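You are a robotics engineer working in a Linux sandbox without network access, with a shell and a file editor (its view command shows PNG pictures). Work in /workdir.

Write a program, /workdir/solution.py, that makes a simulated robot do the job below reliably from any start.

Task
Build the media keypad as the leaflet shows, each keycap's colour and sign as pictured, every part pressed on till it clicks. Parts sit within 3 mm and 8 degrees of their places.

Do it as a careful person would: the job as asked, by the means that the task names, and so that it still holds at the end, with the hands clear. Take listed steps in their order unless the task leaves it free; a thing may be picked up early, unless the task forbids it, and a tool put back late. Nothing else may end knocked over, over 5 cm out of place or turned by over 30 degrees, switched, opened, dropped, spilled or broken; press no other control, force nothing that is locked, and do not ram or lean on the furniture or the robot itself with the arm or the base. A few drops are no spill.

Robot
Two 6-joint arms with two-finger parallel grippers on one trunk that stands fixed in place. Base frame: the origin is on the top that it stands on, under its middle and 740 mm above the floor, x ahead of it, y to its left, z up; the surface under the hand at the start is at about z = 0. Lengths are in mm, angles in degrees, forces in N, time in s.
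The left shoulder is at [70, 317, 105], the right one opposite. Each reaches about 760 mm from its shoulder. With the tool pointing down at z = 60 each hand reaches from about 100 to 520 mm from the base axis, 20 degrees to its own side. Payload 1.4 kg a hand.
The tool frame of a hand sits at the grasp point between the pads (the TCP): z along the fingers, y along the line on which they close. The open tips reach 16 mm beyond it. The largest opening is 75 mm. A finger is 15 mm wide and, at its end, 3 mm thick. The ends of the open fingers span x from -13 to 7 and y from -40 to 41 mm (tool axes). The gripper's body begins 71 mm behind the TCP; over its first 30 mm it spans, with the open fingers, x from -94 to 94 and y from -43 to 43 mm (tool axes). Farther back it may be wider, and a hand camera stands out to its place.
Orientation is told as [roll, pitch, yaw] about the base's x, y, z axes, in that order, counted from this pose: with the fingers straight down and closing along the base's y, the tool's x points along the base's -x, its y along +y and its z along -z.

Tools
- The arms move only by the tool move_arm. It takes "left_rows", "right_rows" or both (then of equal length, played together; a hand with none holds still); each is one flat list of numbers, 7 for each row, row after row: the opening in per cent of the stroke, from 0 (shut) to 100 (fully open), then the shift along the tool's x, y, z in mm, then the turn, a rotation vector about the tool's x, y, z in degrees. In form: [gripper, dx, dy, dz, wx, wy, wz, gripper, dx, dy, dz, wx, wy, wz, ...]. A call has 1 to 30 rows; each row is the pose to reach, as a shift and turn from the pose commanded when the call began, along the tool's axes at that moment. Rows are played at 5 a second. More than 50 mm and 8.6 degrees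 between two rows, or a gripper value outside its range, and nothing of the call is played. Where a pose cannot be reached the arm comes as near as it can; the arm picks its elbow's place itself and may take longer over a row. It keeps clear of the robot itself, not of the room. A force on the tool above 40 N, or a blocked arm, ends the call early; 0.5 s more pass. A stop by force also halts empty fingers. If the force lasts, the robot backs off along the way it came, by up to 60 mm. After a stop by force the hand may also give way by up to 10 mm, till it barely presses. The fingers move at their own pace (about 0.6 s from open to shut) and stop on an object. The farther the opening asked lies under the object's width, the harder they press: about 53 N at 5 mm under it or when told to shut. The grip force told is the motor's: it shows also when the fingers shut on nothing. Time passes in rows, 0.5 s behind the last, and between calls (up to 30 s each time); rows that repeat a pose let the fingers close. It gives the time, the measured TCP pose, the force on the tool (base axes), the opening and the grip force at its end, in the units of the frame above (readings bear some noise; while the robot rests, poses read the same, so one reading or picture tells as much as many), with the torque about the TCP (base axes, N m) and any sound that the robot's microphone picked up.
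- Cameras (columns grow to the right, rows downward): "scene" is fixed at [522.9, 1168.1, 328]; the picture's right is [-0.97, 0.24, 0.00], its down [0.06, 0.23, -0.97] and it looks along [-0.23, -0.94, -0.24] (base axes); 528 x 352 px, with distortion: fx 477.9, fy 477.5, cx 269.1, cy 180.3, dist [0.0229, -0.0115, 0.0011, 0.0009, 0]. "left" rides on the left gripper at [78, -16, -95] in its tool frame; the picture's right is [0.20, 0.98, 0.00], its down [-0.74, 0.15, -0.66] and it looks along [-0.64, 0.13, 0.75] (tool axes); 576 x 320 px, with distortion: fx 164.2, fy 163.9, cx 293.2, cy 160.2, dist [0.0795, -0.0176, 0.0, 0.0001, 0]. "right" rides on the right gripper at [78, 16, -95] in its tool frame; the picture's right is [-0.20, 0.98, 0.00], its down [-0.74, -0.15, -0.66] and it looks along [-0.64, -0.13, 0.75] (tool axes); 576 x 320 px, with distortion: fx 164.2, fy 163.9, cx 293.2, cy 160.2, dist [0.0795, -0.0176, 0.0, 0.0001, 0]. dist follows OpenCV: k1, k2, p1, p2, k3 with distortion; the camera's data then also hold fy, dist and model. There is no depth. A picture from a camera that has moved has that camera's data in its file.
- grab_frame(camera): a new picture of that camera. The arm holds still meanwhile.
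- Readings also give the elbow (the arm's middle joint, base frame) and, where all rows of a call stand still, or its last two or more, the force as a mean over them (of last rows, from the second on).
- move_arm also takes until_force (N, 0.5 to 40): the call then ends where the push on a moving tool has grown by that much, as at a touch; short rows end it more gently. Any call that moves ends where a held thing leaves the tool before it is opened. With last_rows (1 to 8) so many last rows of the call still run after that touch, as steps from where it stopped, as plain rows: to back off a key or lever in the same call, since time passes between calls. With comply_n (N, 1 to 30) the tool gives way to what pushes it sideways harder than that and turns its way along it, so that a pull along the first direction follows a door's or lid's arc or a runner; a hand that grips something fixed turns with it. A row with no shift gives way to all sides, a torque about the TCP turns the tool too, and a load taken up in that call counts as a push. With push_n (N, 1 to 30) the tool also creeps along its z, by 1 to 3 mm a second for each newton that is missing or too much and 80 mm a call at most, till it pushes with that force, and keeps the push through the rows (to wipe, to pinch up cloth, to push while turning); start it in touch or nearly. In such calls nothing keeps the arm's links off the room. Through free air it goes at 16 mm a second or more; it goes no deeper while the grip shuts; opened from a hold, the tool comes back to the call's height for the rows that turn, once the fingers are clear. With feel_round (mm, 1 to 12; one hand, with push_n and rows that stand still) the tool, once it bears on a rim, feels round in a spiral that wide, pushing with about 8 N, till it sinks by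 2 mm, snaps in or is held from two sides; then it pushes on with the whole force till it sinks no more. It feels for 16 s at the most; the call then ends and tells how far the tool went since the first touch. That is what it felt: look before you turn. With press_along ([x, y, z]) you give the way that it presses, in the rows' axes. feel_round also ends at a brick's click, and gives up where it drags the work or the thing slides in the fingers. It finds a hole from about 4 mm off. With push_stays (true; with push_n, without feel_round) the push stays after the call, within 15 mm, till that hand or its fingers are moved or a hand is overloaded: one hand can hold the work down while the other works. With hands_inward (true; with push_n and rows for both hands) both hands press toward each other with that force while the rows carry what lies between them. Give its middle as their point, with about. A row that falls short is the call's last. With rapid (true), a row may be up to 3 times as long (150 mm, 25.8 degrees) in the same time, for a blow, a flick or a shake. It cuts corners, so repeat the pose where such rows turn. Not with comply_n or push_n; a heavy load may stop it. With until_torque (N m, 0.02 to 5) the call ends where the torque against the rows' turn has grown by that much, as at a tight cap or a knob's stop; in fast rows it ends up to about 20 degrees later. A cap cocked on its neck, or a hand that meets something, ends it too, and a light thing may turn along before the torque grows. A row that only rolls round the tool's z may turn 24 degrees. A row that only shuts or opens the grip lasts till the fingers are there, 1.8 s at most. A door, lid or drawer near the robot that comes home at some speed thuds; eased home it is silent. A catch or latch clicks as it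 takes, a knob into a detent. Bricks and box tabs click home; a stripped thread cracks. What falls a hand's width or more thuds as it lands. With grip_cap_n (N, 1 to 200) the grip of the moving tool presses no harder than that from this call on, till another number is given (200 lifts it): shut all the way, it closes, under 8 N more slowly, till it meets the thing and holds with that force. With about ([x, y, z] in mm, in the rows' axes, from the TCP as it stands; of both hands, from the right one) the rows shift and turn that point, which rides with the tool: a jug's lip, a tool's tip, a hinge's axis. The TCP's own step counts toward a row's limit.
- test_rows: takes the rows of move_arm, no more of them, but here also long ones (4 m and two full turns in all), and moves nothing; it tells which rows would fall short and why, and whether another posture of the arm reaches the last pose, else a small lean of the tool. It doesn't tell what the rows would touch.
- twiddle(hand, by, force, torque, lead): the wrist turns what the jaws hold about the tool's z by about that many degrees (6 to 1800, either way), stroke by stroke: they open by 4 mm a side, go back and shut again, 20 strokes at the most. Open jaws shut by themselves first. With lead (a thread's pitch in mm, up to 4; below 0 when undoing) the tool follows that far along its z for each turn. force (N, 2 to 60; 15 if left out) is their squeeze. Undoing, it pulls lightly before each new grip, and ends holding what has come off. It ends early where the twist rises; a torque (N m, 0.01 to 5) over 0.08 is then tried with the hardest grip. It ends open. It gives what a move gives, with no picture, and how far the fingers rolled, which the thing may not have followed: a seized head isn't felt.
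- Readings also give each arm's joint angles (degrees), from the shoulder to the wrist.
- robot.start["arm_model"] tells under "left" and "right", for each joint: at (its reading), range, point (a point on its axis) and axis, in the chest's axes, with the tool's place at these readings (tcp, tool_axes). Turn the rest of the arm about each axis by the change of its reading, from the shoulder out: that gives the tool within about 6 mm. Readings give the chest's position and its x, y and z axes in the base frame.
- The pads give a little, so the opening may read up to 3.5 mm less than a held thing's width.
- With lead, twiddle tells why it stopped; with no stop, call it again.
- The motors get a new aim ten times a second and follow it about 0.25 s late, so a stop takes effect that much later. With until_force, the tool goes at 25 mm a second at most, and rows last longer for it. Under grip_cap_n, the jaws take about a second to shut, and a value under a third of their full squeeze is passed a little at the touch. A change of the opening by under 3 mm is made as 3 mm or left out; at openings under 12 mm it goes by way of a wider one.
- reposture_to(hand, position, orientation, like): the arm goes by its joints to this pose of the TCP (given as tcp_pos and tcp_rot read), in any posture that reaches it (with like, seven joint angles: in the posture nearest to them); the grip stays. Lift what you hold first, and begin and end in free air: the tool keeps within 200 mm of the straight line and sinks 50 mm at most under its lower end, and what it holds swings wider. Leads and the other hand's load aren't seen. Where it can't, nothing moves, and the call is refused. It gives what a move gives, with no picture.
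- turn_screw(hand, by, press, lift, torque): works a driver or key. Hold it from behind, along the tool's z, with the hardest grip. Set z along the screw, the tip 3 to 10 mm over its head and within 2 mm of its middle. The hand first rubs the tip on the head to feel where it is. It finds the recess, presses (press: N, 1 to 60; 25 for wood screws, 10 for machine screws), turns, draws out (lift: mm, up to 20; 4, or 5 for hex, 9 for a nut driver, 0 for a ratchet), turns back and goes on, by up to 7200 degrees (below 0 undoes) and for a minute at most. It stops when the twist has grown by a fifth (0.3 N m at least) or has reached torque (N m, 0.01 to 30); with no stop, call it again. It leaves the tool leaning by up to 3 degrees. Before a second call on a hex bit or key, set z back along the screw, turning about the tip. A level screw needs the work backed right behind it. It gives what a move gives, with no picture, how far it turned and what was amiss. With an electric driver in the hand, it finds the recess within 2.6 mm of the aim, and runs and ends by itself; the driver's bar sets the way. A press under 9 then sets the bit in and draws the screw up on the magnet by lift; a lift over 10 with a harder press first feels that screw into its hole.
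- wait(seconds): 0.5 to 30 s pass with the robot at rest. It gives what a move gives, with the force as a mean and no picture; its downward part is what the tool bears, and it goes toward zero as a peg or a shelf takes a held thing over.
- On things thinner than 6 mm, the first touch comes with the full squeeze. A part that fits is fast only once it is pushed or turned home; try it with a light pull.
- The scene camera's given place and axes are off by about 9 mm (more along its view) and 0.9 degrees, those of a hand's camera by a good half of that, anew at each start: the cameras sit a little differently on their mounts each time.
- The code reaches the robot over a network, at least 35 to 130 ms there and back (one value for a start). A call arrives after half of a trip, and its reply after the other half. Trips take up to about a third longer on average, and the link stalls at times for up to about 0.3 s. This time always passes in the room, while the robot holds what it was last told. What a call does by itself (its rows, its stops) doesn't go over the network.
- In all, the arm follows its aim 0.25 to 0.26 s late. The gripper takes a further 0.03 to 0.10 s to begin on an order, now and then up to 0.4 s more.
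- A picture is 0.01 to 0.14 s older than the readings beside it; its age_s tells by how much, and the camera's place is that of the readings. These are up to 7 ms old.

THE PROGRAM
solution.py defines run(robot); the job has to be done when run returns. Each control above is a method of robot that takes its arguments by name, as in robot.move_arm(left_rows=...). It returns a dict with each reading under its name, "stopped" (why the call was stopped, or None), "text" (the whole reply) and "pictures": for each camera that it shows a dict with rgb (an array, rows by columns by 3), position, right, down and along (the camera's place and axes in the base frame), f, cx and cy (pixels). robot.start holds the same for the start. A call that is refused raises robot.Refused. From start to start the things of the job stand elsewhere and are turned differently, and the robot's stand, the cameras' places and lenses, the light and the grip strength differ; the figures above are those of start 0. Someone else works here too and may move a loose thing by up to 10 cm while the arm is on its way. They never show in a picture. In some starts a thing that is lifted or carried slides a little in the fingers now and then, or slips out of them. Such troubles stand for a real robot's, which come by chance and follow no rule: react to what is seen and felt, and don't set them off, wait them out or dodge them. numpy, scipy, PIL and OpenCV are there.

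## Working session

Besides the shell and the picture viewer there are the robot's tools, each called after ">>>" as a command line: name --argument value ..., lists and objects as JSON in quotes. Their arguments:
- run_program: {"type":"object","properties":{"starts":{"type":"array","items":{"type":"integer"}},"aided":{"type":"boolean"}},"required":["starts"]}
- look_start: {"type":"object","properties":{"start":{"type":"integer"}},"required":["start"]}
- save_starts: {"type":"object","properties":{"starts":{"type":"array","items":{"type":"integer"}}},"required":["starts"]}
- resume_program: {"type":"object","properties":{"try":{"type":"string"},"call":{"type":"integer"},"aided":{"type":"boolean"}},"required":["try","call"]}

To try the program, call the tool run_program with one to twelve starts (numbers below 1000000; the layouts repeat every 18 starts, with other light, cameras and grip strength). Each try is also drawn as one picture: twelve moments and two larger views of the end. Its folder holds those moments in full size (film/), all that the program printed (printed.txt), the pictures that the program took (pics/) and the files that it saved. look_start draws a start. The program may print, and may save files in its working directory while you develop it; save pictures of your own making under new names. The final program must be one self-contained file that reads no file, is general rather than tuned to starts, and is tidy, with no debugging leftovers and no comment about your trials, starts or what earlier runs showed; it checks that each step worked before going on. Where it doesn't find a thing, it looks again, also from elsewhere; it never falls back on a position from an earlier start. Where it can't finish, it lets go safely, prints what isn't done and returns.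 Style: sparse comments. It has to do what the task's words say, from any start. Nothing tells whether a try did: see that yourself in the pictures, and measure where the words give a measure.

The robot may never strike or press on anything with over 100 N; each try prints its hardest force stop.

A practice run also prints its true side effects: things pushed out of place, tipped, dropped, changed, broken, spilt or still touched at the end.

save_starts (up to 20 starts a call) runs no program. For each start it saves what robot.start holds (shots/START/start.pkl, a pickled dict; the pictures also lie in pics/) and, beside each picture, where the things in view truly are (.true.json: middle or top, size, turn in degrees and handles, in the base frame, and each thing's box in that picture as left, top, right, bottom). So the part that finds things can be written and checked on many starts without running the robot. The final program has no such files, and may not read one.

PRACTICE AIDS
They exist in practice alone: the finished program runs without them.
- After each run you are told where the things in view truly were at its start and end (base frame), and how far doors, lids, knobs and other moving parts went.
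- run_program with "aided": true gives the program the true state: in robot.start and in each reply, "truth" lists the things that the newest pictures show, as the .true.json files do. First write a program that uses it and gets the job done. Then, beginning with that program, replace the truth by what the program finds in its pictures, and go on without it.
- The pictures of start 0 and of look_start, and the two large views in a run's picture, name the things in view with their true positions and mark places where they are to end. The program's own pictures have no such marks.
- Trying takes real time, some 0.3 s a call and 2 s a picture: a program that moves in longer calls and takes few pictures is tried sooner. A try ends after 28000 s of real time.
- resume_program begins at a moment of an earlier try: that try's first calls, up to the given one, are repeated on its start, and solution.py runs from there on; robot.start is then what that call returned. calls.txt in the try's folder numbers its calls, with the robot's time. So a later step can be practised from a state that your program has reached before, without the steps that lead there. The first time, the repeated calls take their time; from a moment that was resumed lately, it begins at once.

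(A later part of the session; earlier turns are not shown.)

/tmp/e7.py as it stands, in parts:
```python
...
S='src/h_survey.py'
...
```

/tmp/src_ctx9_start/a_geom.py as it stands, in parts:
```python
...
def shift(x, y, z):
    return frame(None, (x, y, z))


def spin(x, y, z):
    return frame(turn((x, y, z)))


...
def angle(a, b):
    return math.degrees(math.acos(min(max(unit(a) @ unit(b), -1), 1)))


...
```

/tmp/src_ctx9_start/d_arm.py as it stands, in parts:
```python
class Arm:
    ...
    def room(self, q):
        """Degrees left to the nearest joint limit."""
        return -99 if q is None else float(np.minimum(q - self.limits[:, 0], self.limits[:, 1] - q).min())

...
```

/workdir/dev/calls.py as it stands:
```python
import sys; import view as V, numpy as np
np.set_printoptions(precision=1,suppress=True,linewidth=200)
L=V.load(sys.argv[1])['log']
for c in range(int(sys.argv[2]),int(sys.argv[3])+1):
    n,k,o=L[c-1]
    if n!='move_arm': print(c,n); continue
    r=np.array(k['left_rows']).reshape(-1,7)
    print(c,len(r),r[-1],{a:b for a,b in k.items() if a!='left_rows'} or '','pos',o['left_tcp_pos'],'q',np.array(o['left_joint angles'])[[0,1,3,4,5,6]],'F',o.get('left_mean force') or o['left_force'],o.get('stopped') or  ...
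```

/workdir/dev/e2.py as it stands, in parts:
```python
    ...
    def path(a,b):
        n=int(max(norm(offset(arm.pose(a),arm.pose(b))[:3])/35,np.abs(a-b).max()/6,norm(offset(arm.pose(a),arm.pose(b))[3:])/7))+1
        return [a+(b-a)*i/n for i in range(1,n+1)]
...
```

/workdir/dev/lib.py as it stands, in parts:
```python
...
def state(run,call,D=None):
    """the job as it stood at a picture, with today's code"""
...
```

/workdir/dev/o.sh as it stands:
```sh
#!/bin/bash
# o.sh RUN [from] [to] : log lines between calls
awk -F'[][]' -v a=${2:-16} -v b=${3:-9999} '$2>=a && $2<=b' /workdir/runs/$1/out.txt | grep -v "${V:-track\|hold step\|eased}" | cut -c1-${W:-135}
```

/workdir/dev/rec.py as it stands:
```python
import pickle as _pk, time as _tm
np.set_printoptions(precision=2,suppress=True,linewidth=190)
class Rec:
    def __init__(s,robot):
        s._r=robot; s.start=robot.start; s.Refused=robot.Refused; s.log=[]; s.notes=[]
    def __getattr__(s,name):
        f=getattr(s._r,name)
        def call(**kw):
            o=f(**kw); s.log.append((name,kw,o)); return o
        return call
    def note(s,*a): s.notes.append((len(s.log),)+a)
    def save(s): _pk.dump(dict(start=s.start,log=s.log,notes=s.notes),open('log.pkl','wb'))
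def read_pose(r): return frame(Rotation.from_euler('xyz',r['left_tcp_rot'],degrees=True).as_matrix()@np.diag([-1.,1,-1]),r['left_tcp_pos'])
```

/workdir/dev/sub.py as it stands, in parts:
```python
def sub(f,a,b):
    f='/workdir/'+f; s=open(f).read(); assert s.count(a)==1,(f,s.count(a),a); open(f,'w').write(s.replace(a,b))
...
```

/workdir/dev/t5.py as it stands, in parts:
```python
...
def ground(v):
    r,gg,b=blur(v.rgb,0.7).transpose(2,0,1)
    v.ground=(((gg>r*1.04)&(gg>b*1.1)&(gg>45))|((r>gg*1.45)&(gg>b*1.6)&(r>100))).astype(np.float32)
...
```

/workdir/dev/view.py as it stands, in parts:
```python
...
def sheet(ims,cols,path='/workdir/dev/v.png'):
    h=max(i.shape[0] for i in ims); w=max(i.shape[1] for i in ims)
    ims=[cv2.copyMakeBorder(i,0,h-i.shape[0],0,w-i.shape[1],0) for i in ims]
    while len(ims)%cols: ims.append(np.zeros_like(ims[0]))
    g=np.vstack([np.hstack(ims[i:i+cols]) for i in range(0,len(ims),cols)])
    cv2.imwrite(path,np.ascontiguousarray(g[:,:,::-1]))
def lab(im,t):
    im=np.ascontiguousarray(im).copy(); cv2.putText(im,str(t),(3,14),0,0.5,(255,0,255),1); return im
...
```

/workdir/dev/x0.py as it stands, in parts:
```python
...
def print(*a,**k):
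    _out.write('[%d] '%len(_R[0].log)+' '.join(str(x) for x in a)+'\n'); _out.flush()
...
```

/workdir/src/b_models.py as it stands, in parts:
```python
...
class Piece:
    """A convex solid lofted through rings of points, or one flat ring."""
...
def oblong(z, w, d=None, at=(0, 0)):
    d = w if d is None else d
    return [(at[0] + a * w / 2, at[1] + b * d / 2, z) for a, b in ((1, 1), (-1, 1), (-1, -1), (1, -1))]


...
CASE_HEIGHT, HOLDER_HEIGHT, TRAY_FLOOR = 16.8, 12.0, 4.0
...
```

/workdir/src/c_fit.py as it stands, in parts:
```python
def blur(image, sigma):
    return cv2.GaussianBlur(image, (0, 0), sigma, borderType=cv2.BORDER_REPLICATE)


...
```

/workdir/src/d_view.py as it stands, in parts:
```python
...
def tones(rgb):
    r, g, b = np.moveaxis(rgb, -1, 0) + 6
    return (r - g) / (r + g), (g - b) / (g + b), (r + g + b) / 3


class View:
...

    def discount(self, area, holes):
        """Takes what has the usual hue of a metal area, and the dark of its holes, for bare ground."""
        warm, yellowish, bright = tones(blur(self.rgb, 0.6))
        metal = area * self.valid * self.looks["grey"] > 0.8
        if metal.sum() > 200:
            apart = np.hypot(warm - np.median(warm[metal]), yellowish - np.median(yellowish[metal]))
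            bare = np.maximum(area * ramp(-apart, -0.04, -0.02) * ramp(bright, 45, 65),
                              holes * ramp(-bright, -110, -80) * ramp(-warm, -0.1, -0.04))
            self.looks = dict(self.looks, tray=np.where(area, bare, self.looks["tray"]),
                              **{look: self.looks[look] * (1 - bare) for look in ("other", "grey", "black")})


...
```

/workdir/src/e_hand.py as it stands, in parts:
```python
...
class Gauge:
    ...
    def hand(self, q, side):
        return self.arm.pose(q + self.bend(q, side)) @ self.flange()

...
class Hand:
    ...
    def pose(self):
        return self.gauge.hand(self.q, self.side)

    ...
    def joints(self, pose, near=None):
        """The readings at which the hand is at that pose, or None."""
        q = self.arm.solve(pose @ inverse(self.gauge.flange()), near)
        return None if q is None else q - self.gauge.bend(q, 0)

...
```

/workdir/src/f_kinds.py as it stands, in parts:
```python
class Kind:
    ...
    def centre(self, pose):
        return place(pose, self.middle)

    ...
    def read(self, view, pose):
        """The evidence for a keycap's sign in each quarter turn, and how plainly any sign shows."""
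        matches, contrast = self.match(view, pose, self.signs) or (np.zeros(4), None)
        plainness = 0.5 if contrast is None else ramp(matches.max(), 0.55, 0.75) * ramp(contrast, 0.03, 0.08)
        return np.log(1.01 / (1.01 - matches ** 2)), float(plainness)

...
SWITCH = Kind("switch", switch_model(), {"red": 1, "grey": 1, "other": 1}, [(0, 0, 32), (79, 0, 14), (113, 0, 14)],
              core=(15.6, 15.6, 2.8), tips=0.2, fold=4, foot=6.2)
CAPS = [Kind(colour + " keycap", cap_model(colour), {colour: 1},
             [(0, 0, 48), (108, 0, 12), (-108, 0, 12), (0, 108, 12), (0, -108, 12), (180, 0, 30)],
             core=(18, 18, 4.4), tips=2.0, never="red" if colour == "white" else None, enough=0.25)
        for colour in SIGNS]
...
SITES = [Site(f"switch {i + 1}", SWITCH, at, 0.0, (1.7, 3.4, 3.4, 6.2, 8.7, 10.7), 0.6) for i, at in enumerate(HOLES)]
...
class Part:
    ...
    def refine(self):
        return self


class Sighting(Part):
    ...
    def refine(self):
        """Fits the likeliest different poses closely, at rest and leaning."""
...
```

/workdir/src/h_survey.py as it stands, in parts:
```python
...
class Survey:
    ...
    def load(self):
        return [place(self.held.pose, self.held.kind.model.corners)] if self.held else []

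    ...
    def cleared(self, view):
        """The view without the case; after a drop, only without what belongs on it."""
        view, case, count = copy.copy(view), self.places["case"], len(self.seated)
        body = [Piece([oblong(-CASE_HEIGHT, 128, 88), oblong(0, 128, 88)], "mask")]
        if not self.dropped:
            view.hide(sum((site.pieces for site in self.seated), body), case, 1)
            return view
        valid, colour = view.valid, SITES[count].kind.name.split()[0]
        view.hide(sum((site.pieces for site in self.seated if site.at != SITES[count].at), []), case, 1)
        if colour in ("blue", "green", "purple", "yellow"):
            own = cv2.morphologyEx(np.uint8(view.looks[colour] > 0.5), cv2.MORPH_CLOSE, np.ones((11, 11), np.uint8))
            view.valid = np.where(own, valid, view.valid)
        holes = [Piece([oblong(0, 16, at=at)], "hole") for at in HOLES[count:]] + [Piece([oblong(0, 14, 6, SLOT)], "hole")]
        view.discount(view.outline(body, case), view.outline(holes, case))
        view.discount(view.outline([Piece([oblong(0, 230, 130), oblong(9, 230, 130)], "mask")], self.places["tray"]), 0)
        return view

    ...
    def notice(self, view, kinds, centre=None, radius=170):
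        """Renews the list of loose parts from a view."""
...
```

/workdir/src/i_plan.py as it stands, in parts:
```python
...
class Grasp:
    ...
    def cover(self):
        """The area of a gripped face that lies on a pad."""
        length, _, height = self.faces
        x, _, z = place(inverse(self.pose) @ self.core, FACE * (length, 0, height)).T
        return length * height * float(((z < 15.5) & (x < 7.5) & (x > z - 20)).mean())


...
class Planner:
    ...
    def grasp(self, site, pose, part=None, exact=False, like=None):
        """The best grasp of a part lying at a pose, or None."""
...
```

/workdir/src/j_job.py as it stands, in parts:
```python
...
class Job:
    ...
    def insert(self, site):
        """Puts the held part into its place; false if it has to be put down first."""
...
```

```bash
cd /workdir && grep -h "examine \[" runs/0[23]*/out.txt /dev/null -H | awk '{for(i=1;i<=NF;i++) if($i=="moved" && $(i+1)>35) print}' | grep -v "03[345]_" | cut -c6-170; grep -c "" /dev/null; grep -H "shut on nothing" runs/0[23]*/out.txt | grep -v "03[345]_" | cut -c6-100
```

```text
020_start12/out.txt:[70]   examine [340.9 365.7 8.2] y46 t82 m0.74 fl(0, False) lean0 moved 38.6 
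020_start12/out.txt:[95]   examine [369.0 362.5 19.1] y46 t5 m0.36 fl(16.8, True) lean0 moved 101.0 key sw[327 450 8] y-150 t79;
020_start12/out.txt:[102]   examine [321.9 449.7 8.5] y122 t77 m0.61 fl(0, False) lean0 moved 99.7 
020_start12/out.txt:[158]   examine [372.9 515.6 8.2] y33 t0 m0.69 fl(0, False) lean0 moved 50.8 
020_start3/out.txt:[68]   examine [415.6 316.8 31.3] y73 t9 m0.26 fl(16.8, False) lean1 moved 58.8 key sw[401 254 20] y-19 t0;
020_start3/out.txt:[72]   examine [403.5 257.3 18.7] y64 t1 m0.36 fl(16.8, True) lean0 moved 62.0 
020_start3/out.txt:[84]   examine [575.2 437.6 8.1] y71 t0 m0.53 fl(0, False) lean0 moved 129.7 
021_start0/out.txt:[58]   examine [568.3 354.8 8.6] y79 t2 m0.77 fl(0, False) lean0 moved 43.3 
023_start108/out.txt:[114]   examine [545.9 393.4 8.1] y15 t1 m0.85 fl(0, False) lean0 moved 45.7 key sw[571 353 8] y78 t0;
023_start108/out.txt:[159]   examine [607.9 444.3 8.5] y42 t2 m0.81 fl(0, False) lean0 moved 89.3 key sw[571 353 8] y78 t0;
023_start108/out.txt:[502]   examine [196.0 141.8 9.1] y-125 t1 m0.17 fl(4.0, False) lean0 moved 85.8 
023_start111/out.txt:[99]   examine [496.5 596.5 8.6] y23 t0 m0.80 fl(0, False) lean0 moved 75.4 
023_start113/out.txt:[104]   examine [596.1 455.1 8.4] y99 t1 m0.75 fl(0, False) lean0 moved 142.1 key sw[549 573 14] y-123 t0;
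023_start120/out.txt:[84]   examine [507.7 398.0 8.2] y66 t1 m0.65 fl(0, False) lean0 moved 118.3 
024_start127/out.txt:[114]   examine [356.9 251.0 19.0] y18 t3 m0.28 fl(16.8, True) lean0 moved 100.3 
024_start130/out.txt:[114]   examine [660.7 524.9 17.4] y32 t1 m0.78 fl(0, False) lean1 moved 111.2 key sw[564 588 14] y-134 t0;
024_start130/out.txt:[122]   examine [673.0 488.6 8.8] y42 t0 m0.79 fl(0, False) lean0 moved 39.3 
024_start130/out.txt:[608]   examine [212.0 176.7 12.7] y98 t105 m0.33 fl(4.0, False) lean0 moved 51.1 
024_start130/out.txt:[616]   examine [262.6 207.7 8.7] y-127 t1 m0.29 fl(4.0, False) lean0 moved 59.4 
024_start133/out.txt:[151]   examine [274.1 487.7 8.0] y39 t0 m0.80 fl(0, False) lean0 moved 35.9 key sw[295 493 8] y-141 t0;
024_start133/out.txt:[395]   examine [505.2 528.5 6.4] y45 t3 m0.59 fl(12.0, True) lean1 moved 130.5 
024_start135/out.txt:[505]   examine [232.0 181.9 9.3] y-148 t157 m0.33 fl(4.0, False) lean1 moved 125.6 
024_start135/out.txt:[519]   examine [120.8 168.1 12.9] y60 t101 m0.44 fl(4.0, False) lean0 moved 93.6 
024_start135/out.txt:[536]   examine [136.8 92.3 12.6] y-33 t104 m0.23 fl(4.0, False) lean0 moved 58.7 
024_start135/out.txt:[557]   examine [241.9 181.7 8.9] y43 t1 m0.42 fl(4.0, False) lean0 moved 151.7 
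024_start136/out.txt:[199]   examine [651.7 434.6 8.2] y-4 t0 m0.35 fl(0, False) lean0 moved 64.0 key sw[576 416 8] y-81 t0;
024_start136/out.txt:[494]   examine [226.6 146.9 8.5] y-129 t1 m0.34 fl(4.0, False) lean0 moved 120.4 
024_start140/out.txt:[101]   examine [460.0 517.6 8.3] y42 t0 m0.50 fl(0, False) lean0 moved 57.8 
024_start143/out.txt:[472]   examine [206.9 177.1 9.0] y-131 t0 m0.17 fl(4.0, False) lean0 moved 81.1 copper[127 121 12] y-133 t0;
029_start148/out.txt:[129]   examine [670.7 488.8 8.3] y42 t0 m0.56 fl(0, False) lean0 moved 58.7 
030_start147/out.txt:[208]   examine [636.3 444.9 8.1] y28 t1 m0.29 fl(0, False) lean0 moved 70.9 
030_start147/out.txt:[534]   examine [157.7 167.9 8.4] y-126 t1 m0.36 fl(4.0, False) lean0 moved 82.3 
030_start149/out.txt:[557]   examine [187.4 154.6 9.0] y-130 t1 m0.37 fl(4.0, False) lean0 moved 35.3 
030_start150/out.txt:[94]   examine [567.1 388.0 8.2] y46 t0 m0.77 fl(0, False) lean0 moved 40.2 
030_start150/out.txt:[200]   examine [614.9 481.0 8.1] y93 t0 m0.61 fl(0, False) lean0 moved 151.1 displa[510 589 10] y55 t90;
030_start155/out.txt:[180]   examine [605.2 472.2 8.2] y16 t4 m0.83 fl(0, False) lean0 moved 63.7 key sw[577 414 8] y1 t0;
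030_start157/out.txt:[62]   examine [502.5 324.2 8.2] y46 t2 m0.76 fl(0, False) lean0 moved 66.6 
030_start157/out.txt:[568]   examine [216.7 342.2 7.8] y-16 t111 m0.46 fl(0, False) lean0 moved 48.1 key sw[279 329 19] y66 t0; key sw[261 336 19] y-114 t0;
030_start160/out.txt:[115]   examine [561.4 382.2 8.3] y-31 t0 m0.69 fl(0, False) lean0 moved 83.2 
031_start150/out.txt:[173]   examine [616.5 481.1 8.3] y93 t0 m0.60 fl(0, False) lean0 moved 153.0 displa[510 589 10] y55 t90;
031_start171/out.txt:[151]   examine [583.8 514.7 8.1] y-21 t79 m0.52 fl(0, False) lean0 moved 81.1 displa[500 497 14] y-121 t0;
031_start174/out.txt:[152]   examine [562.6 410.1 8.2] y20 t2 m0.66 fl(0, False) lean0 moved 144.4 
032_start183/out.txt:[630]   examine [155.4 167.4 9.1] y-125 t2 m0.45 fl(4.0, False) lean0 moved 80.6 
036_start194/out.txt:[618]   examine [317.8 465.2 8.3] y-88 t180 m0.35 fl(0, False) lean0 moved 35.6 
036_start201/out.txt:[234]   examine [596.0 500.0 8.2] y38 t0 m0.64 fl(0, False) lean0 moved 90.2 displa[534 529 14] y32 t0;
036_start223/out.txt:[288]   examine [544.8 572.7 8.4] y30 t0 m0.84 fl(0, False) lean0 moved 46.0 key sw[530 537 14] y-135 t0;
037_start234/out.txt:[21]   examine [468.8 294.7 8.2] y-20 t0 m0.73 fl(0, False) lean0 moved 64.9 
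037_start236/out.txt:[357]   examine [684.8 518.2 8.1] y-4 t0 m0.67 fl(0, False) lean0 moved 57.3 
037_start240/out.txt:[261]   examine [649.8 520.3 8.0] y0 t0 m0.62 fl(0, False) lean0 moved 53.2 
0
020_start8/out.txt:[90] switch 1: the fingers shut on nothing; trying again
021_start3/out.txt:[129] blue keycap: the fingers shut on nothing; trying again
024_start130/out.txt:[138] switch 3: the fingers shut on nothing; trying again
024_start133/out.txt:[36] switch 1: the fingers shut on nothing; trying again
024_start133/out.txt:[66] switch 1: the fingers shut on nothing; trying again
024_start133/out.txt:[216] switch 2: the fingers shut on nothing; trying again
024_start133/out.txt:[239] switch 2: the fingers shut on nothing; trying again
024_start133/out.txt:[266] switch 2: the fingers shut on nothing; trying again
024_start133/out.txt:[281] switch 2: the fingers shut on nothing; trying again
024_start133/out.txt:[317] switch 2: the fingers shut on nothing; trying again
024_start133/out.txt:[481] switch 3: the fingers shut on nothing; trying again
024_start133/out.txt:[494] switch 3: the fingers shut on nothing; trying again
024_start133/out.txt:[509] switch 3: the fingers shut on nothing; trying again
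024_start133/out.txt:[530] switch 3: the fingers shut on nothing; trying again
024_start133/out.txt:[551] switch 3: the fingers shut on nothing; trying again
024_start133/out.txt:[570] switch 3: the fingers shut on nothing; trying again
024_start133/out.txt:[586] switch 3: the fingers shut on nothing; trying again
032_start157/out.txt:[297] switch 4: the fingers shut on nothing; trying again
032_start177/out.txt:[165] switch 4: the fingers shut on nothing; trying again
032_start181/out.txt:[299] switch 6: the fingers shut on nothing; trying again
036_start212/out.txt:[312] switch 6: the fingers shut on nothing; trying again
037_start236/out.txt:[352] switch 6: the fingers shut on nothing; trying again
```

```bash
cd /workdir/dev && cat > t83.py <<'E'
from lib import *
J,v=state('037_start236',357); S=J.survey; S.hand.clears=lambda p:True; S.room.parts=[]
root=S.room.arm.root
for r in (640,650,660,670,680):
    out=[]
    for yaw in (0,15,30,45,60,75):
        T=shift(*root)@spin(0,0,8)@shift(r,0,6.2)@spin(0,0,yaw)
        g=J.planner.grasp(SITES[0],T)
        out.append(g and 'c%.0f p%d sk%d cov%d J3 %d'%(g.cost,g.pitch,g.skew,g.cover(),S.hand.joints(g.pose)[2]))
    print(r,out)
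print(S.hand.arm.limits.T, S.hand.arm.length, S.hand.arm.wrist, S.hand.arm.points[1])
E
python t83.py; V='eased' ./o.sh 037_start236 353 385;  python calls.py 037_start236 358 374 | cut -c1-200
```

```text
640 ['c9 p45 sk0 cov28 J3 52', 'c11 p45 sk13 cov29 J3 52', 'c13 p45 sk27 cov31 J3 52', 'c13 p45 sk26 cov31 J3 47', 'c11 p45 sk14 cov29 J3 48', 'c9 p45 sk0 cov28 J3 48']
650 ['c9 p45 sk0 cov28 J3 45', 'c11 p45 sk13 cov29 J3 45', 'c13 p45 sk27 cov31 J3 45', 'c15 p45 sk17 cov15 J3 44', 'c12 p45 sk14 cov29 J3 40', 'c9 p45 sk0 cov28 J3 40']
660 ['c11 p45 sk0 cov24 J3 40', 'c13 p45 sk13 cov24 J3 40', 'c14 p50 sk17 cov14 J3 55', 'c16 p45 sk28 cov16 J3 41', 'c15 p45 sk17 cov15 J3 41', 'c13 p45 sk13 cov24 J3 40']
670 ['c14 p50 sk0 cov12 J3 45', 'c14 p50 sk9 cov14 J3 49', 'c15 p50 sk17 cov14 J3 49', 'c16 p50 sk28 cov15 J3 48', 'c16 p50 sk14 cov13 J3 40', 'c14 p50 sk0 cov12 J3 41']
680 ['c15 p50 sk17 cov15 J3 41', 'c14 p50 sk9 cov14 J3 41', 'c15 p50 sk17 cov14 J3 41', None, 'c18 p50 sk28 cov15 J3 38', 'c16 p50 sk28 cov16 J3 41']
[[-148.  -88.    2.  -88.    2. -118.]
 [ 173.  118.  175.   88.  178.  118.]] 590.0996123462754 [ -44.     -0.03 -166.34] [ 70.4 317.2 105.1]
[357]   examine [684.8 518.2 8.1] y-4 t0 m0.67 fl(0, False) lean0 moved 57.3 
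[361]   examine [684.8 519.6 8.8] y-5 t0 m0.76 fl(0, False) lean0 moved 1.5 
[361]   grasp c15.0 p50 sk28 o32 cov20 drop 0.5 r654
[370]   feel 1.5 F7
[372]   grip err [1.7 -0.9 -1.0] dz -0.5
[375]    hold step [-1.1 0.4 1.4] [0.1 0.0 0.0] at [2.4 1.4 16.7] w 14.4 sure True
[376]   put down at [337 460] tilt hand 45 part 2
[381]   feel 2.1 F8
358 14 [ 74.7 -28.8  24.5  33.8 -28.4 -13.3 -40.3]  pos [681.5, 515.2, 82.8] q [-14.2  69.8  17.4  46.  118.5  36.9] F [-1.64, -0.44, 0.08]  
359 9 [74.7  9.7  5.3  4.6 -0.5  0.6  1.1]  pos [674.4, 513.5, 53.0] q [-14.2  65.9  30.7  39.3 118.6  36.8] F [3.93, 1.09, 0.2]  
360 6 [74.7  0.   0.   0.   0.   0.   0. ]  pos [674.3, 513.4, 53.0] q [-14.2  65.9  30.7  39.3 118.6  36.8] F [3.44, 0.92, 0.2]  
361 grab_frame
362 7 [43.1 -3.   0.5 -1.3  0.1 -0.2 -0.5]  pos [676.3, 514.7, 65.9] q [-14.2  65.8  28.5  40.4 118.6  36.8] F [-0.72, -0.14, -0.29]  
363 8 [43.1 21.6  8.8 22.9  0.3  0.6  0.7]  pos [672.7, 518.4, 26.5] q [-14.7  65.2  38.   32.7 118.2  35.8] F [3.56, 0.73, 0.06]  
364 6 [ 43.1 -16.9  -9.4  -8.6   1.7  -1.6  -1.9]  pos [677.4, 518.5, 37.4] q [-14.8  64.7  37.3  32.4 117.5  36. ] F [-0.1, -0.17, -0.7]  
365 5 [43.1  2.8  1.5 -0.6 -0.2  0.4  1.2]  pos [679.4, 518.5, 45.8] q [-14.7  64.6  35.8  33.2 117.4  35.8] F [-1.84, -0.27, -0.91]  
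366 5 [43.1 14.8  5.6  7.9 -1.1  1.1  0.6]  pos [677.3, 517.3, 36.6] q [-14.7  64.6  37.5  32.3 117.4  35.8] F [2.08, 0.68, 0.41]  
367 5 [43.1 -4.2 -2.  -3.   0.3 -0.3 -0.1]  pos [677.6, 517.5, 35.3] q [-14.7  64.6  37.9  31.9 117.4  35.8] F [1.97, 0.55, 0.01]  
368 5 [43.1 -2.4  0.5 -2.5  0.1  0.   0.6]  pos [676.8, 517.7, 34.9] q [-14.7  64.5  38.1  31.9 117.4  35.3] F [3.68, 0.85, -0.28]  
369 5 [43.1  0.8  0.2  0.8 -0.2  0.2 -0.1]  pos [676.6, 518.0, 34.9] q [-14.7  64.5  38.1  31.9 117.4  35.3] F [3.12, 0.61, -0.17]  
370 16 [43.1 36.7  8.8 27.2 -0.5  0.7  0.4]  pos [676.4, 518.6, 19.2] q [-14.5  63.8  43.6  26.3 118.6  35. ] F [0.53, -1.37, 6.64]  
371 7 [ 43.1 -36.7  -7.3 -26.1   0.2  -0.4  -0.3]  pos [676.0, 519.9, 48.9] q [-14.7  64.1  36.1  33.9 118.   35. ] F [-3.86, -1.2, -0.26]  
372 8 [43.1 22.6 -5.6  7.7  0.9  0.1 -1.3]  pos [677.2, 511.0, 20.9] q [-14.1  63.9  42.3  28.4 117.7  36.3] F [3.49, 1.15, 1.44]  
373 7 [ 0.   0.7  3.   3.  -0.5  0.   0.2]  pos [676.8, 512.6, 20.3] q [-14.2  63.9  42.5  28.2 117.7  36.3] F [2.62, 0.54, 0.39]  
374 6 [0. 0. 0. 0. 0. 0. 0.]  pos [676.8, 512.6, 20.1] q [-14.2  63.9  42.5  28.2 117.7  36.3] F [2.45, 0.68, 0.56]  
```

```bash
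cd /workdir && cat > /tmp/p.py <<'E'
import sys; sys.path.insert(0,'/workdir/dev')
from sub import *
sub('src/d_view.py','''    def discount(self, area, holes):
''','''    def discount_cloth(self):
        """Takes a yellow thing that is too large for a keycap for bare ground."""
        rays = self.lens.rays @ self.pose[:3, :3].T
        width = self.pose[2, 3] / np.maximum(-rays[..., 2], 0.1) / self.lens.f
        yellow = cv2.morphologyEx(np.uint8(self.looks["yellow"] > 0.5), cv2.MORPH_OPEN, np.ones((3, 3), np.uint8))
        labels = cv2.connectedComponents(yellow)[1]
        large = np.bincount(labels.ravel(), (yellow * width ** 2).ravel())[labels] > 1800
        cloth = cv2.dilate(np.uint8(large), np.ones((3, 3), np.uint8))
        self.looks = dict(self.looks, table=np.maximum(self.looks["table"], cloth),
                          **{look: self.looks[look] * (1 - cloth) for look in ("other", "yellow", "copper")})

    def discount_metal(self, area, holes):
''')
sub('src/h_survey.py','''        body = [Piece([oblong(-CASE_HEIGHT, 128, 88)''','''        view.discount_cloth()
        body = [Piece([oblong(-CASE_HEIGHT, 128, 88)''')
s=open('/workdir/src/h_survey.py').read().replace('view.discount(','view.discount_metal('); open('/workdir/src/h_survey.py','w').write(s)
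E
python /tmp/p.py; cd dev; cat > t84.py <<'E'
from lib import *
ims=[]
for run,calls,kind in (('036_start212',(319,322,326,329,293),SWITCH),('037_start234',(493,499,505,518,535,309),CAPS[3])):
    D=V.load(run)
    for c in calls:
        J,v=state(run,c,D); S=J.survey; S.room.parts=[]
        ps=[p for p in S.notice(v,[kind],None,170) if p.kind is kind]
        print(run,c,[(p.centre.round().tolist(),round(float(p.merit),2),round(float(p.refine().merit),2),round(angle(p.pose[:3,2],Z))) for p in ps])
        w=S.cleared(v); m=(w.looks['table']-v.looks['table'])>0.3
        im=v.rgb.clip(0,255).astype(np.uint8); im[m]=im[m]*(.5,.5,1)+(0,0,120)
        ims.append(V.lab(im[::-1,::-1],c))
V.sheet([cv2.resize(i,None,fx=.66,fy=.66) for i in ims],4)
E
python t84.py
```

```text
036_start212 319 [([712.0, 427.0, 8.0], 0.35, 0.38, 79)]
036_start212 322 [([719.0, 431.0, 8.0], 0.48, 0.46, 79)]
036_start212 326 [([711.0, 429.0, 8.0], 0.43, 0.47, 79)]
036_start212 329 []
036_start212 293 []
037_start234 493 []
037_start234 499 []
037_start234 505 [([746.0, 349.0, 5.0], 0.26, 0.0, 0)]
037_start234 518 [([736.0, 508.0, 5.0], 0.33, 0.0, 0)]
037_start234 535 [([166.0, 101.0, 9.0], 0.85, 0.86, 0)]
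037_start234 309 []
```

View /workdir/dev/v.png

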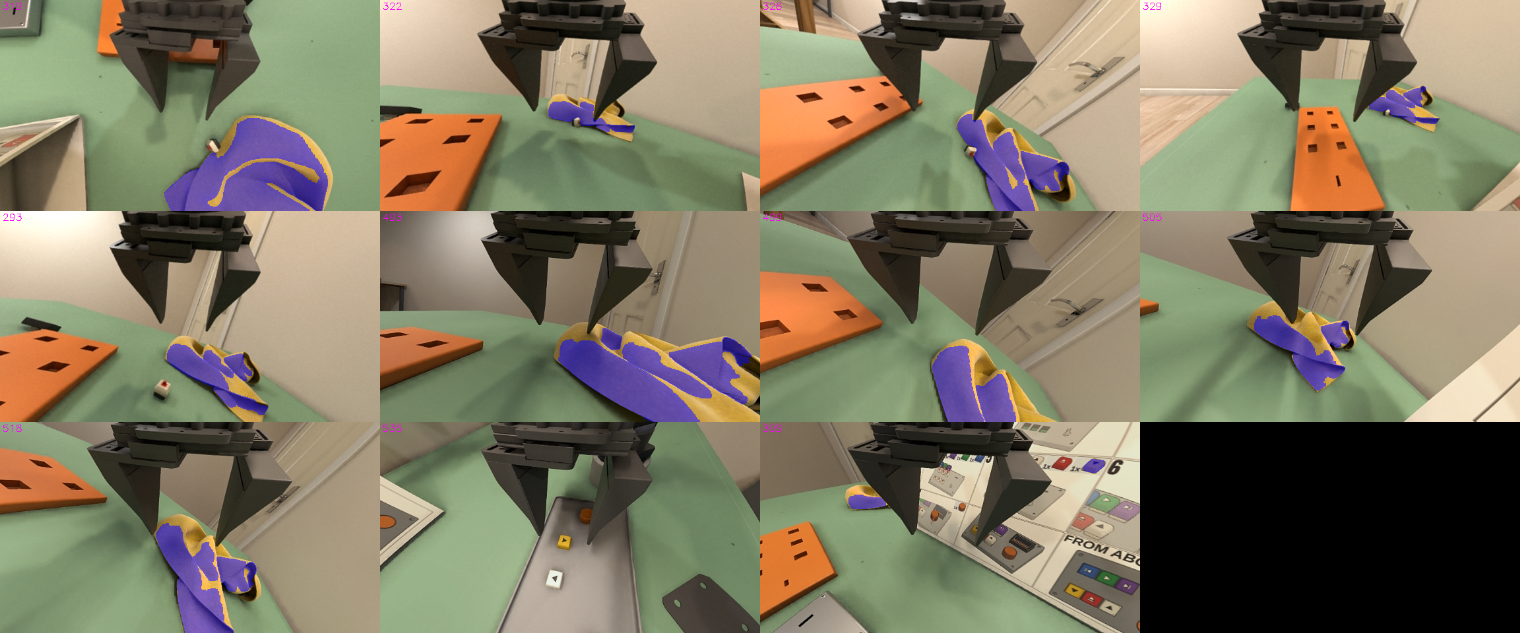

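```bash
cd /workdir && cat > /tmp/p.py <<'E'
import sys; sys.path.insert(0,'/workdir/dev')
from sub import *
sub('src/d_view.py','''        yellow = cv2.morphologyEx(np.uint8(self.looks["yellow"] > 0.5), cv2.MORPH_OPEN, np.ones((3, 3), np.uint8))
''','''        yellow = (self.looks["other"] > 0.5) & (tones(blur(self.rgb, 0.6))[1] > 0.27)
        yellow = cv2.morphologyEx(np.uint8(yellow), cv2.MORPH_OPEN, np.ones((3, 3), np.uint8))
''')
E
python /tmp/p.py; cd dev; python t84.py; cd ..; cat src/a_geom.py src/b_models.py
```

```text
036_start212 319 [([711.0, 427.0, 8.0], 0.57, 0.59, 79)]
036_start212 322 []
036_start212 326 []
036_start212 329 []
036_start212 293 []
037_start234 493 []
037_start234 499 []
037_start234 505 []
037_start234 518 []
037_start234 535 [([166.0, 101.0, 9.0], 0.85, 0.86, 0)]
037_start234 309 []
import copy
import heapq
import itertools
import math

import cv2
import numpy as np
from scipy.spatial.transform import Rotation

X, Y, Z = np.eye(3)


def turn(vector):
    """Rotation matrix of a rotation vector in degrees."""
    return cv2.Rodrigues(np.radians(np.asarray(vector, float)))[0]


def turn_vector(R):
    sine = np.array([R[2, 1] - R[1, 2], R[0, 2] - R[2, 0], R[1, 0] - R[0, 1]]) / 2
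    cosine = (R[0, 0] + R[1, 1] + R[2, 2] - 1) / 2
    if cosine < -0.99:
        return Rotation.from_matrix(R[:3, :3]).as_rotvec(degrees=True)
    return unit(sine) * math.degrees(math.atan2(norm(sine), cosine))


def cross(a, b):
    return a[..., [1, 2, 0]] * b[..., [2, 0, 1]] - a[..., [2, 0, 1]] * b[..., [1, 2, 0]]


def frame(R=None, p=(0, 0, 0)):
    T = np.eye(4)
    if R is not None:
        T[:3, :3] = R
    T[:3, 3] = p
    return T


def shift(x, y, z):
    return frame(None, (x, y, z))


def spin(x, y, z):
    return frame(turn((x, y, z)))


DOWN = spin(0, 180, 0)


def inverse(T):
    return frame(T[:3, :3].T, -T[:3, :3].T @ T[:3, 3])


def place(T, points):
    return np.asarray(points, float) @ T[:3, :3].T + T[:3, 3]


def raised(pose, height):
    return shift(0, 0, height) @ pose


def nudge(T, step):
    """T moved by step[:3] and turned about its own origin by step[3:], both in the outer frame."""
    return frame(turn(step[3:]) @ T[:3, :3], T[:3, 3] + step[:3])


def offset(A, B):
    """The step that takes B to A."""
    return np.concatenate([A[:3, 3] - B[:3, 3], turn_vector(A[:3, :3] @ B[:3, :3].T)])


def norm(v):
    return math.hypot(*v)


def unit(v):
    return np.asarray(v, float) / max(norm(v), 1e-9)


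def angle(a, b):
    return math.degrees(math.acos(min(max(unit(a) @ unit(b), -1), 1)))


def heading(v):
    return math.degrees(math.atan2(v[1], v[0]))


def wrap(a, period=360):
    return (a + period / 2) % period - period / 2


def swing(a, b):
    """Rotation vector of the shortest turn from direction a to direction b."""
    return unit(cross(a, b)) * angle(a, b)


def level(T, z):
    """The pose laid flat at a height."""
    return shift(*T[:2, 3], z) @ spin(0, 0, heading(T[:3, 0]))


def squared(R):
    u, _, vt = np.linalg.svd(R)
    return u @ vt


PSF, NOISE = 0.6, 20.0
PAINT = {
    "cream": (205, 190, 155), "black": (40, 36, 31), "stem": (165, 35, 28), "glass": (35, 34, 48),
    "stripe": (215, 115, 45), "plug": (150, 135, 105), "copper": (185, 92, 22), "blue": (62, 94, 150),
    "green": (52, 118, 58), "purple": (112, 70, 128), "yellow": (205, 160, 34), "red": (165, 44, 36),
    "white": (205, 186, 160), "ink": (45, 40, 35), "chalk": (225, 205, 180),
}


class Piece:
    """A convex solid lofted through rings of points, or one flat ring."""

    def __init__(self, rings, paint, top=None):
        rings = np.asarray(rings, float)
        count, n = rings.shape[:2]
        self.points = rings.reshape(-1, 3)
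        faces = [list(range((count - 1) * n, count * n))]
        faces += [[k * n + i, k * n + (i + 1) % n, k * n + n + (i + 1) % n, k * n + n + i]
                  for k in range(count - 1) for i in range(n)]
        if count > 1:
            faces.append(list(range(n - 1, -1, -1)))
        self.edges = np.array([(a, b) for face in faces for a, b in zip(face, face[1:] + face[:1])])
        self.owner = np.repeat(np.arange(len(faces)), [len(face) for face in faces])
        self.paints = [top or paint] + [paint] * (len(faces) - 1)
        self.settle()

    def settle(self):
        self.normals = np.zeros((len(self.paints), 3))
        np.add.at(self.normals, self.owner, cross(*self.points[self.edges.T]))
        self.normals /= np.linalg.norm(self.normals, axis=1, keepdims=True)
        first = self.edges[np.searchsorted(self.owner, np.arange(len(self.paints))), 0]
        self.levels = (self.normals * self.points[first]).sum(1)
        self.low, self.high = self.points.min(0), self.points.max(0)
        self.regions = [(name, tuple(np.round(normal * 2))) if name in PAINT else (name, None)
                        for name, normal in zip(self.paints, self.normals)]

    def moved(self, T):
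        other = object.__new__(Piece)
        other.points, other.edges, other.owner, other.paints = place(T, self.points), self.edges, self.owner, self.paints
        other.settle()
        return other

    def distance(self, eye):
        gap = np.maximum(np.maximum(self.low - eye, eye - self.high), 0)
        return round(gap[2], 3), gap[0] ** 2 + gap[1] ** 2


class Model:
    def __init__(self, pieces):
        self.pieces = pieces
        self.corners = np.vstack([p.points for p in pieces if p.paints[0] != "mask"])
        self.radius = float(np.linalg.norm(self.corners, axis=1).max())


def oblong(z, w, d=None, at=(0, 0)):
    d = w if d is None else d
    return [(at[0] + a * w / 2, at[1] + b * d / 2, z) for a, b in ((1, 1), (-1, 1), (-1, -1), (1, -1))]


def circle(z, width, at=(0, 0), n=12):
    turns = np.arange(n) * 2 * math.pi / n
    return [(at[0] + width / 2 * math.cos(a), at[1] + width / 2 * math.sin(a), z) for a in turns]


CASE_HEIGHT, HOLDER_HEIGHT, TRAY_FLOOR = 16.8, 12.0, 4.0
HOLES = [(-23 + 19 * i, y) for y in (19.05, -19.05) for i in (-1, 0, 1)]
SLOT, SLOT_BODY, SHAFT = (38.0, 25.0), (38.0, 20.0), (38.0, -19.5)
SOCKETS = [(-25.5 + 48 * i, y) for y in (24, -24) for i in (-1, 0, 1)]
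SIGNS = {"blue": (180, "skip"), "green": (0, "plain"), "purple": (0, "skip"),
         "yellow": (-90, "plain"), "red": (90, "eject"), "white": (90, "plain")}


def switch_model():
    return Model([Piece([oblong(-6.2, 10.5), oblong(-4.4, 13.5), oblong(0, 13.5)], "black"),
                  Piece([oblong(0, 15.6), oblong(2.8, 15.6), oblong(6.4, 12.5)], "cream"),
                  Piece([oblong(6.4, 6.4), oblong(6.67, 6.4)], "stem"),
                  Piece([oblong(6.67, 4.1, 1.24), oblong(10, 4.1, 1.24)], "stem"),
                  Piece([oblong(6.67, 1.24, 4.1), oblong(10, 1.24, 4.1)], "stem")])


def cap_model(colour):
    direction, sign = SIGNS[colour]
    width, length, at, bar = {"plain": (7.7, 6.0, 0, None), "skip": (7.05, 4.4, -0.37, (1.65, 3.0)),
                              "eject": (7.5, 4.7, 1.87, (1.84, -2.34))}[sign]
    rings = [[(at + length / 2, 0, 0), (at - length / 2, width / 2, 0), (at - length / 2, -width / 2, 0)]]
    rings += [oblong(0, bar[0], width, (bar[1], 0))] if bar else []
    ink = "ink" if colour in ("white", "yellow") else "chalk"
    marks = [Piece([place(shift(0, 0, 9.92) @ spin(0, 0, direction), ring)], ink) for ring in rings]
    socket = Piece([oblong(-0.02, 4.2)[::-1]], "ink")
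    return Model([Piece([oblong(0, 18), oblong(4.4, 18), oblong(9.9, 15.05)], colour), socket] + marks)


def display_model():
    return Model([Piece([oblong(0, 34, 20), oblong(9.8, 34, 20), oblong(10.4, 32.8, 18.8)], "black"),
                  Piece([oblong(10.42, 28.5, 11.7, (0, 2.5))], "glass"),
                  Piece([oblong(10.4, 28, 2.1, (0, -7)), oblong(10.8, 28, 2.1, (0, -7))], "stripe"),
                  Piece([oblong(z, 10.8 - less, 2.4 - less, (0, 4.9)) for z, less in ((-6.6, 0.8), (-5.1, 0), (0, 0))],
                        "plug")])


def knob_model():
    return Model([Piece([circle(0, 22, n=16), circle(13.3, 22, n=16), circle(14.8, 19.6, n=16)], "copper"),
                  Piece([circle(-0.02, 7)[::-1]], "ink")])


def case_model(extra=()):
    """The plate's openings only: its glossy rim shows no steady edge."""
    pieces = [Piece([oblong(-1, 140, 100)], "mask"), Piece([oblong(-0.5, 116, 66, (0, 3))], "plate"),
              Piece([oblong(0.01, 11.2, 2.8, SLOT)], "black"),
              Piece([circle(0, 13, SHAFT), circle(14, 9, SHAFT)], "mask")]
    return Model(pieces + [Piece([oblong(0.01, 13.5, at=at)], "hole") for at in HOLES] + list(extra))


def holder_model():
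    pieces = [Piece([oblong(-14, 212, 108), oblong(-6, 204, 100)], "mask"),
              Piece([oblong(-6, 204, 100), oblong(0, 204, 100)], "side", top="top"),
              Piece([oblong(0.01, 11.2, 2.8, (72, 5.1))], "black")]
    return Model(pieces + [Piece([oblong(0.01, 14, at=at)], "hole") for at in SOCKETS])


FINGER = np.array([(-52, -64, 8, 3.3, 24.9, 3.8), (-25, -41.2, 8.45, 1.36, 12.8, 2.26),
                   (-5, -22, 6.9, 0.26, 6.9, 0.34), (16, -4.2, 7.9, 0, 2.77, 0)])


def finger_pieces(width, paint="finger", more=0.0):
    """Both fingers in the hand's frame, as wedges from the root to the tip."""
    sections = FINGER.copy()
    sections[-1, 0] += more
    pieces = []
    for side in (1, -1):
        rings = [[(x, side * (width / 2 + y), z) for x, y in (
            (front + more, outer + more), (back - more, rear + 1 + more), (back - more, rear - more),
            (front + more, inner - more))][::side] for z, back, front, inner, outer, rear in sections]
        pieces += [Piece(pair, paint) for pair in zip(rings, rings[1:])]
    return pieces + [Piece([oblong(-90, 20, 130 + width, (10, 0)), oblong(-50, 20, 130 + width, (10, 0))], "mask")]
```

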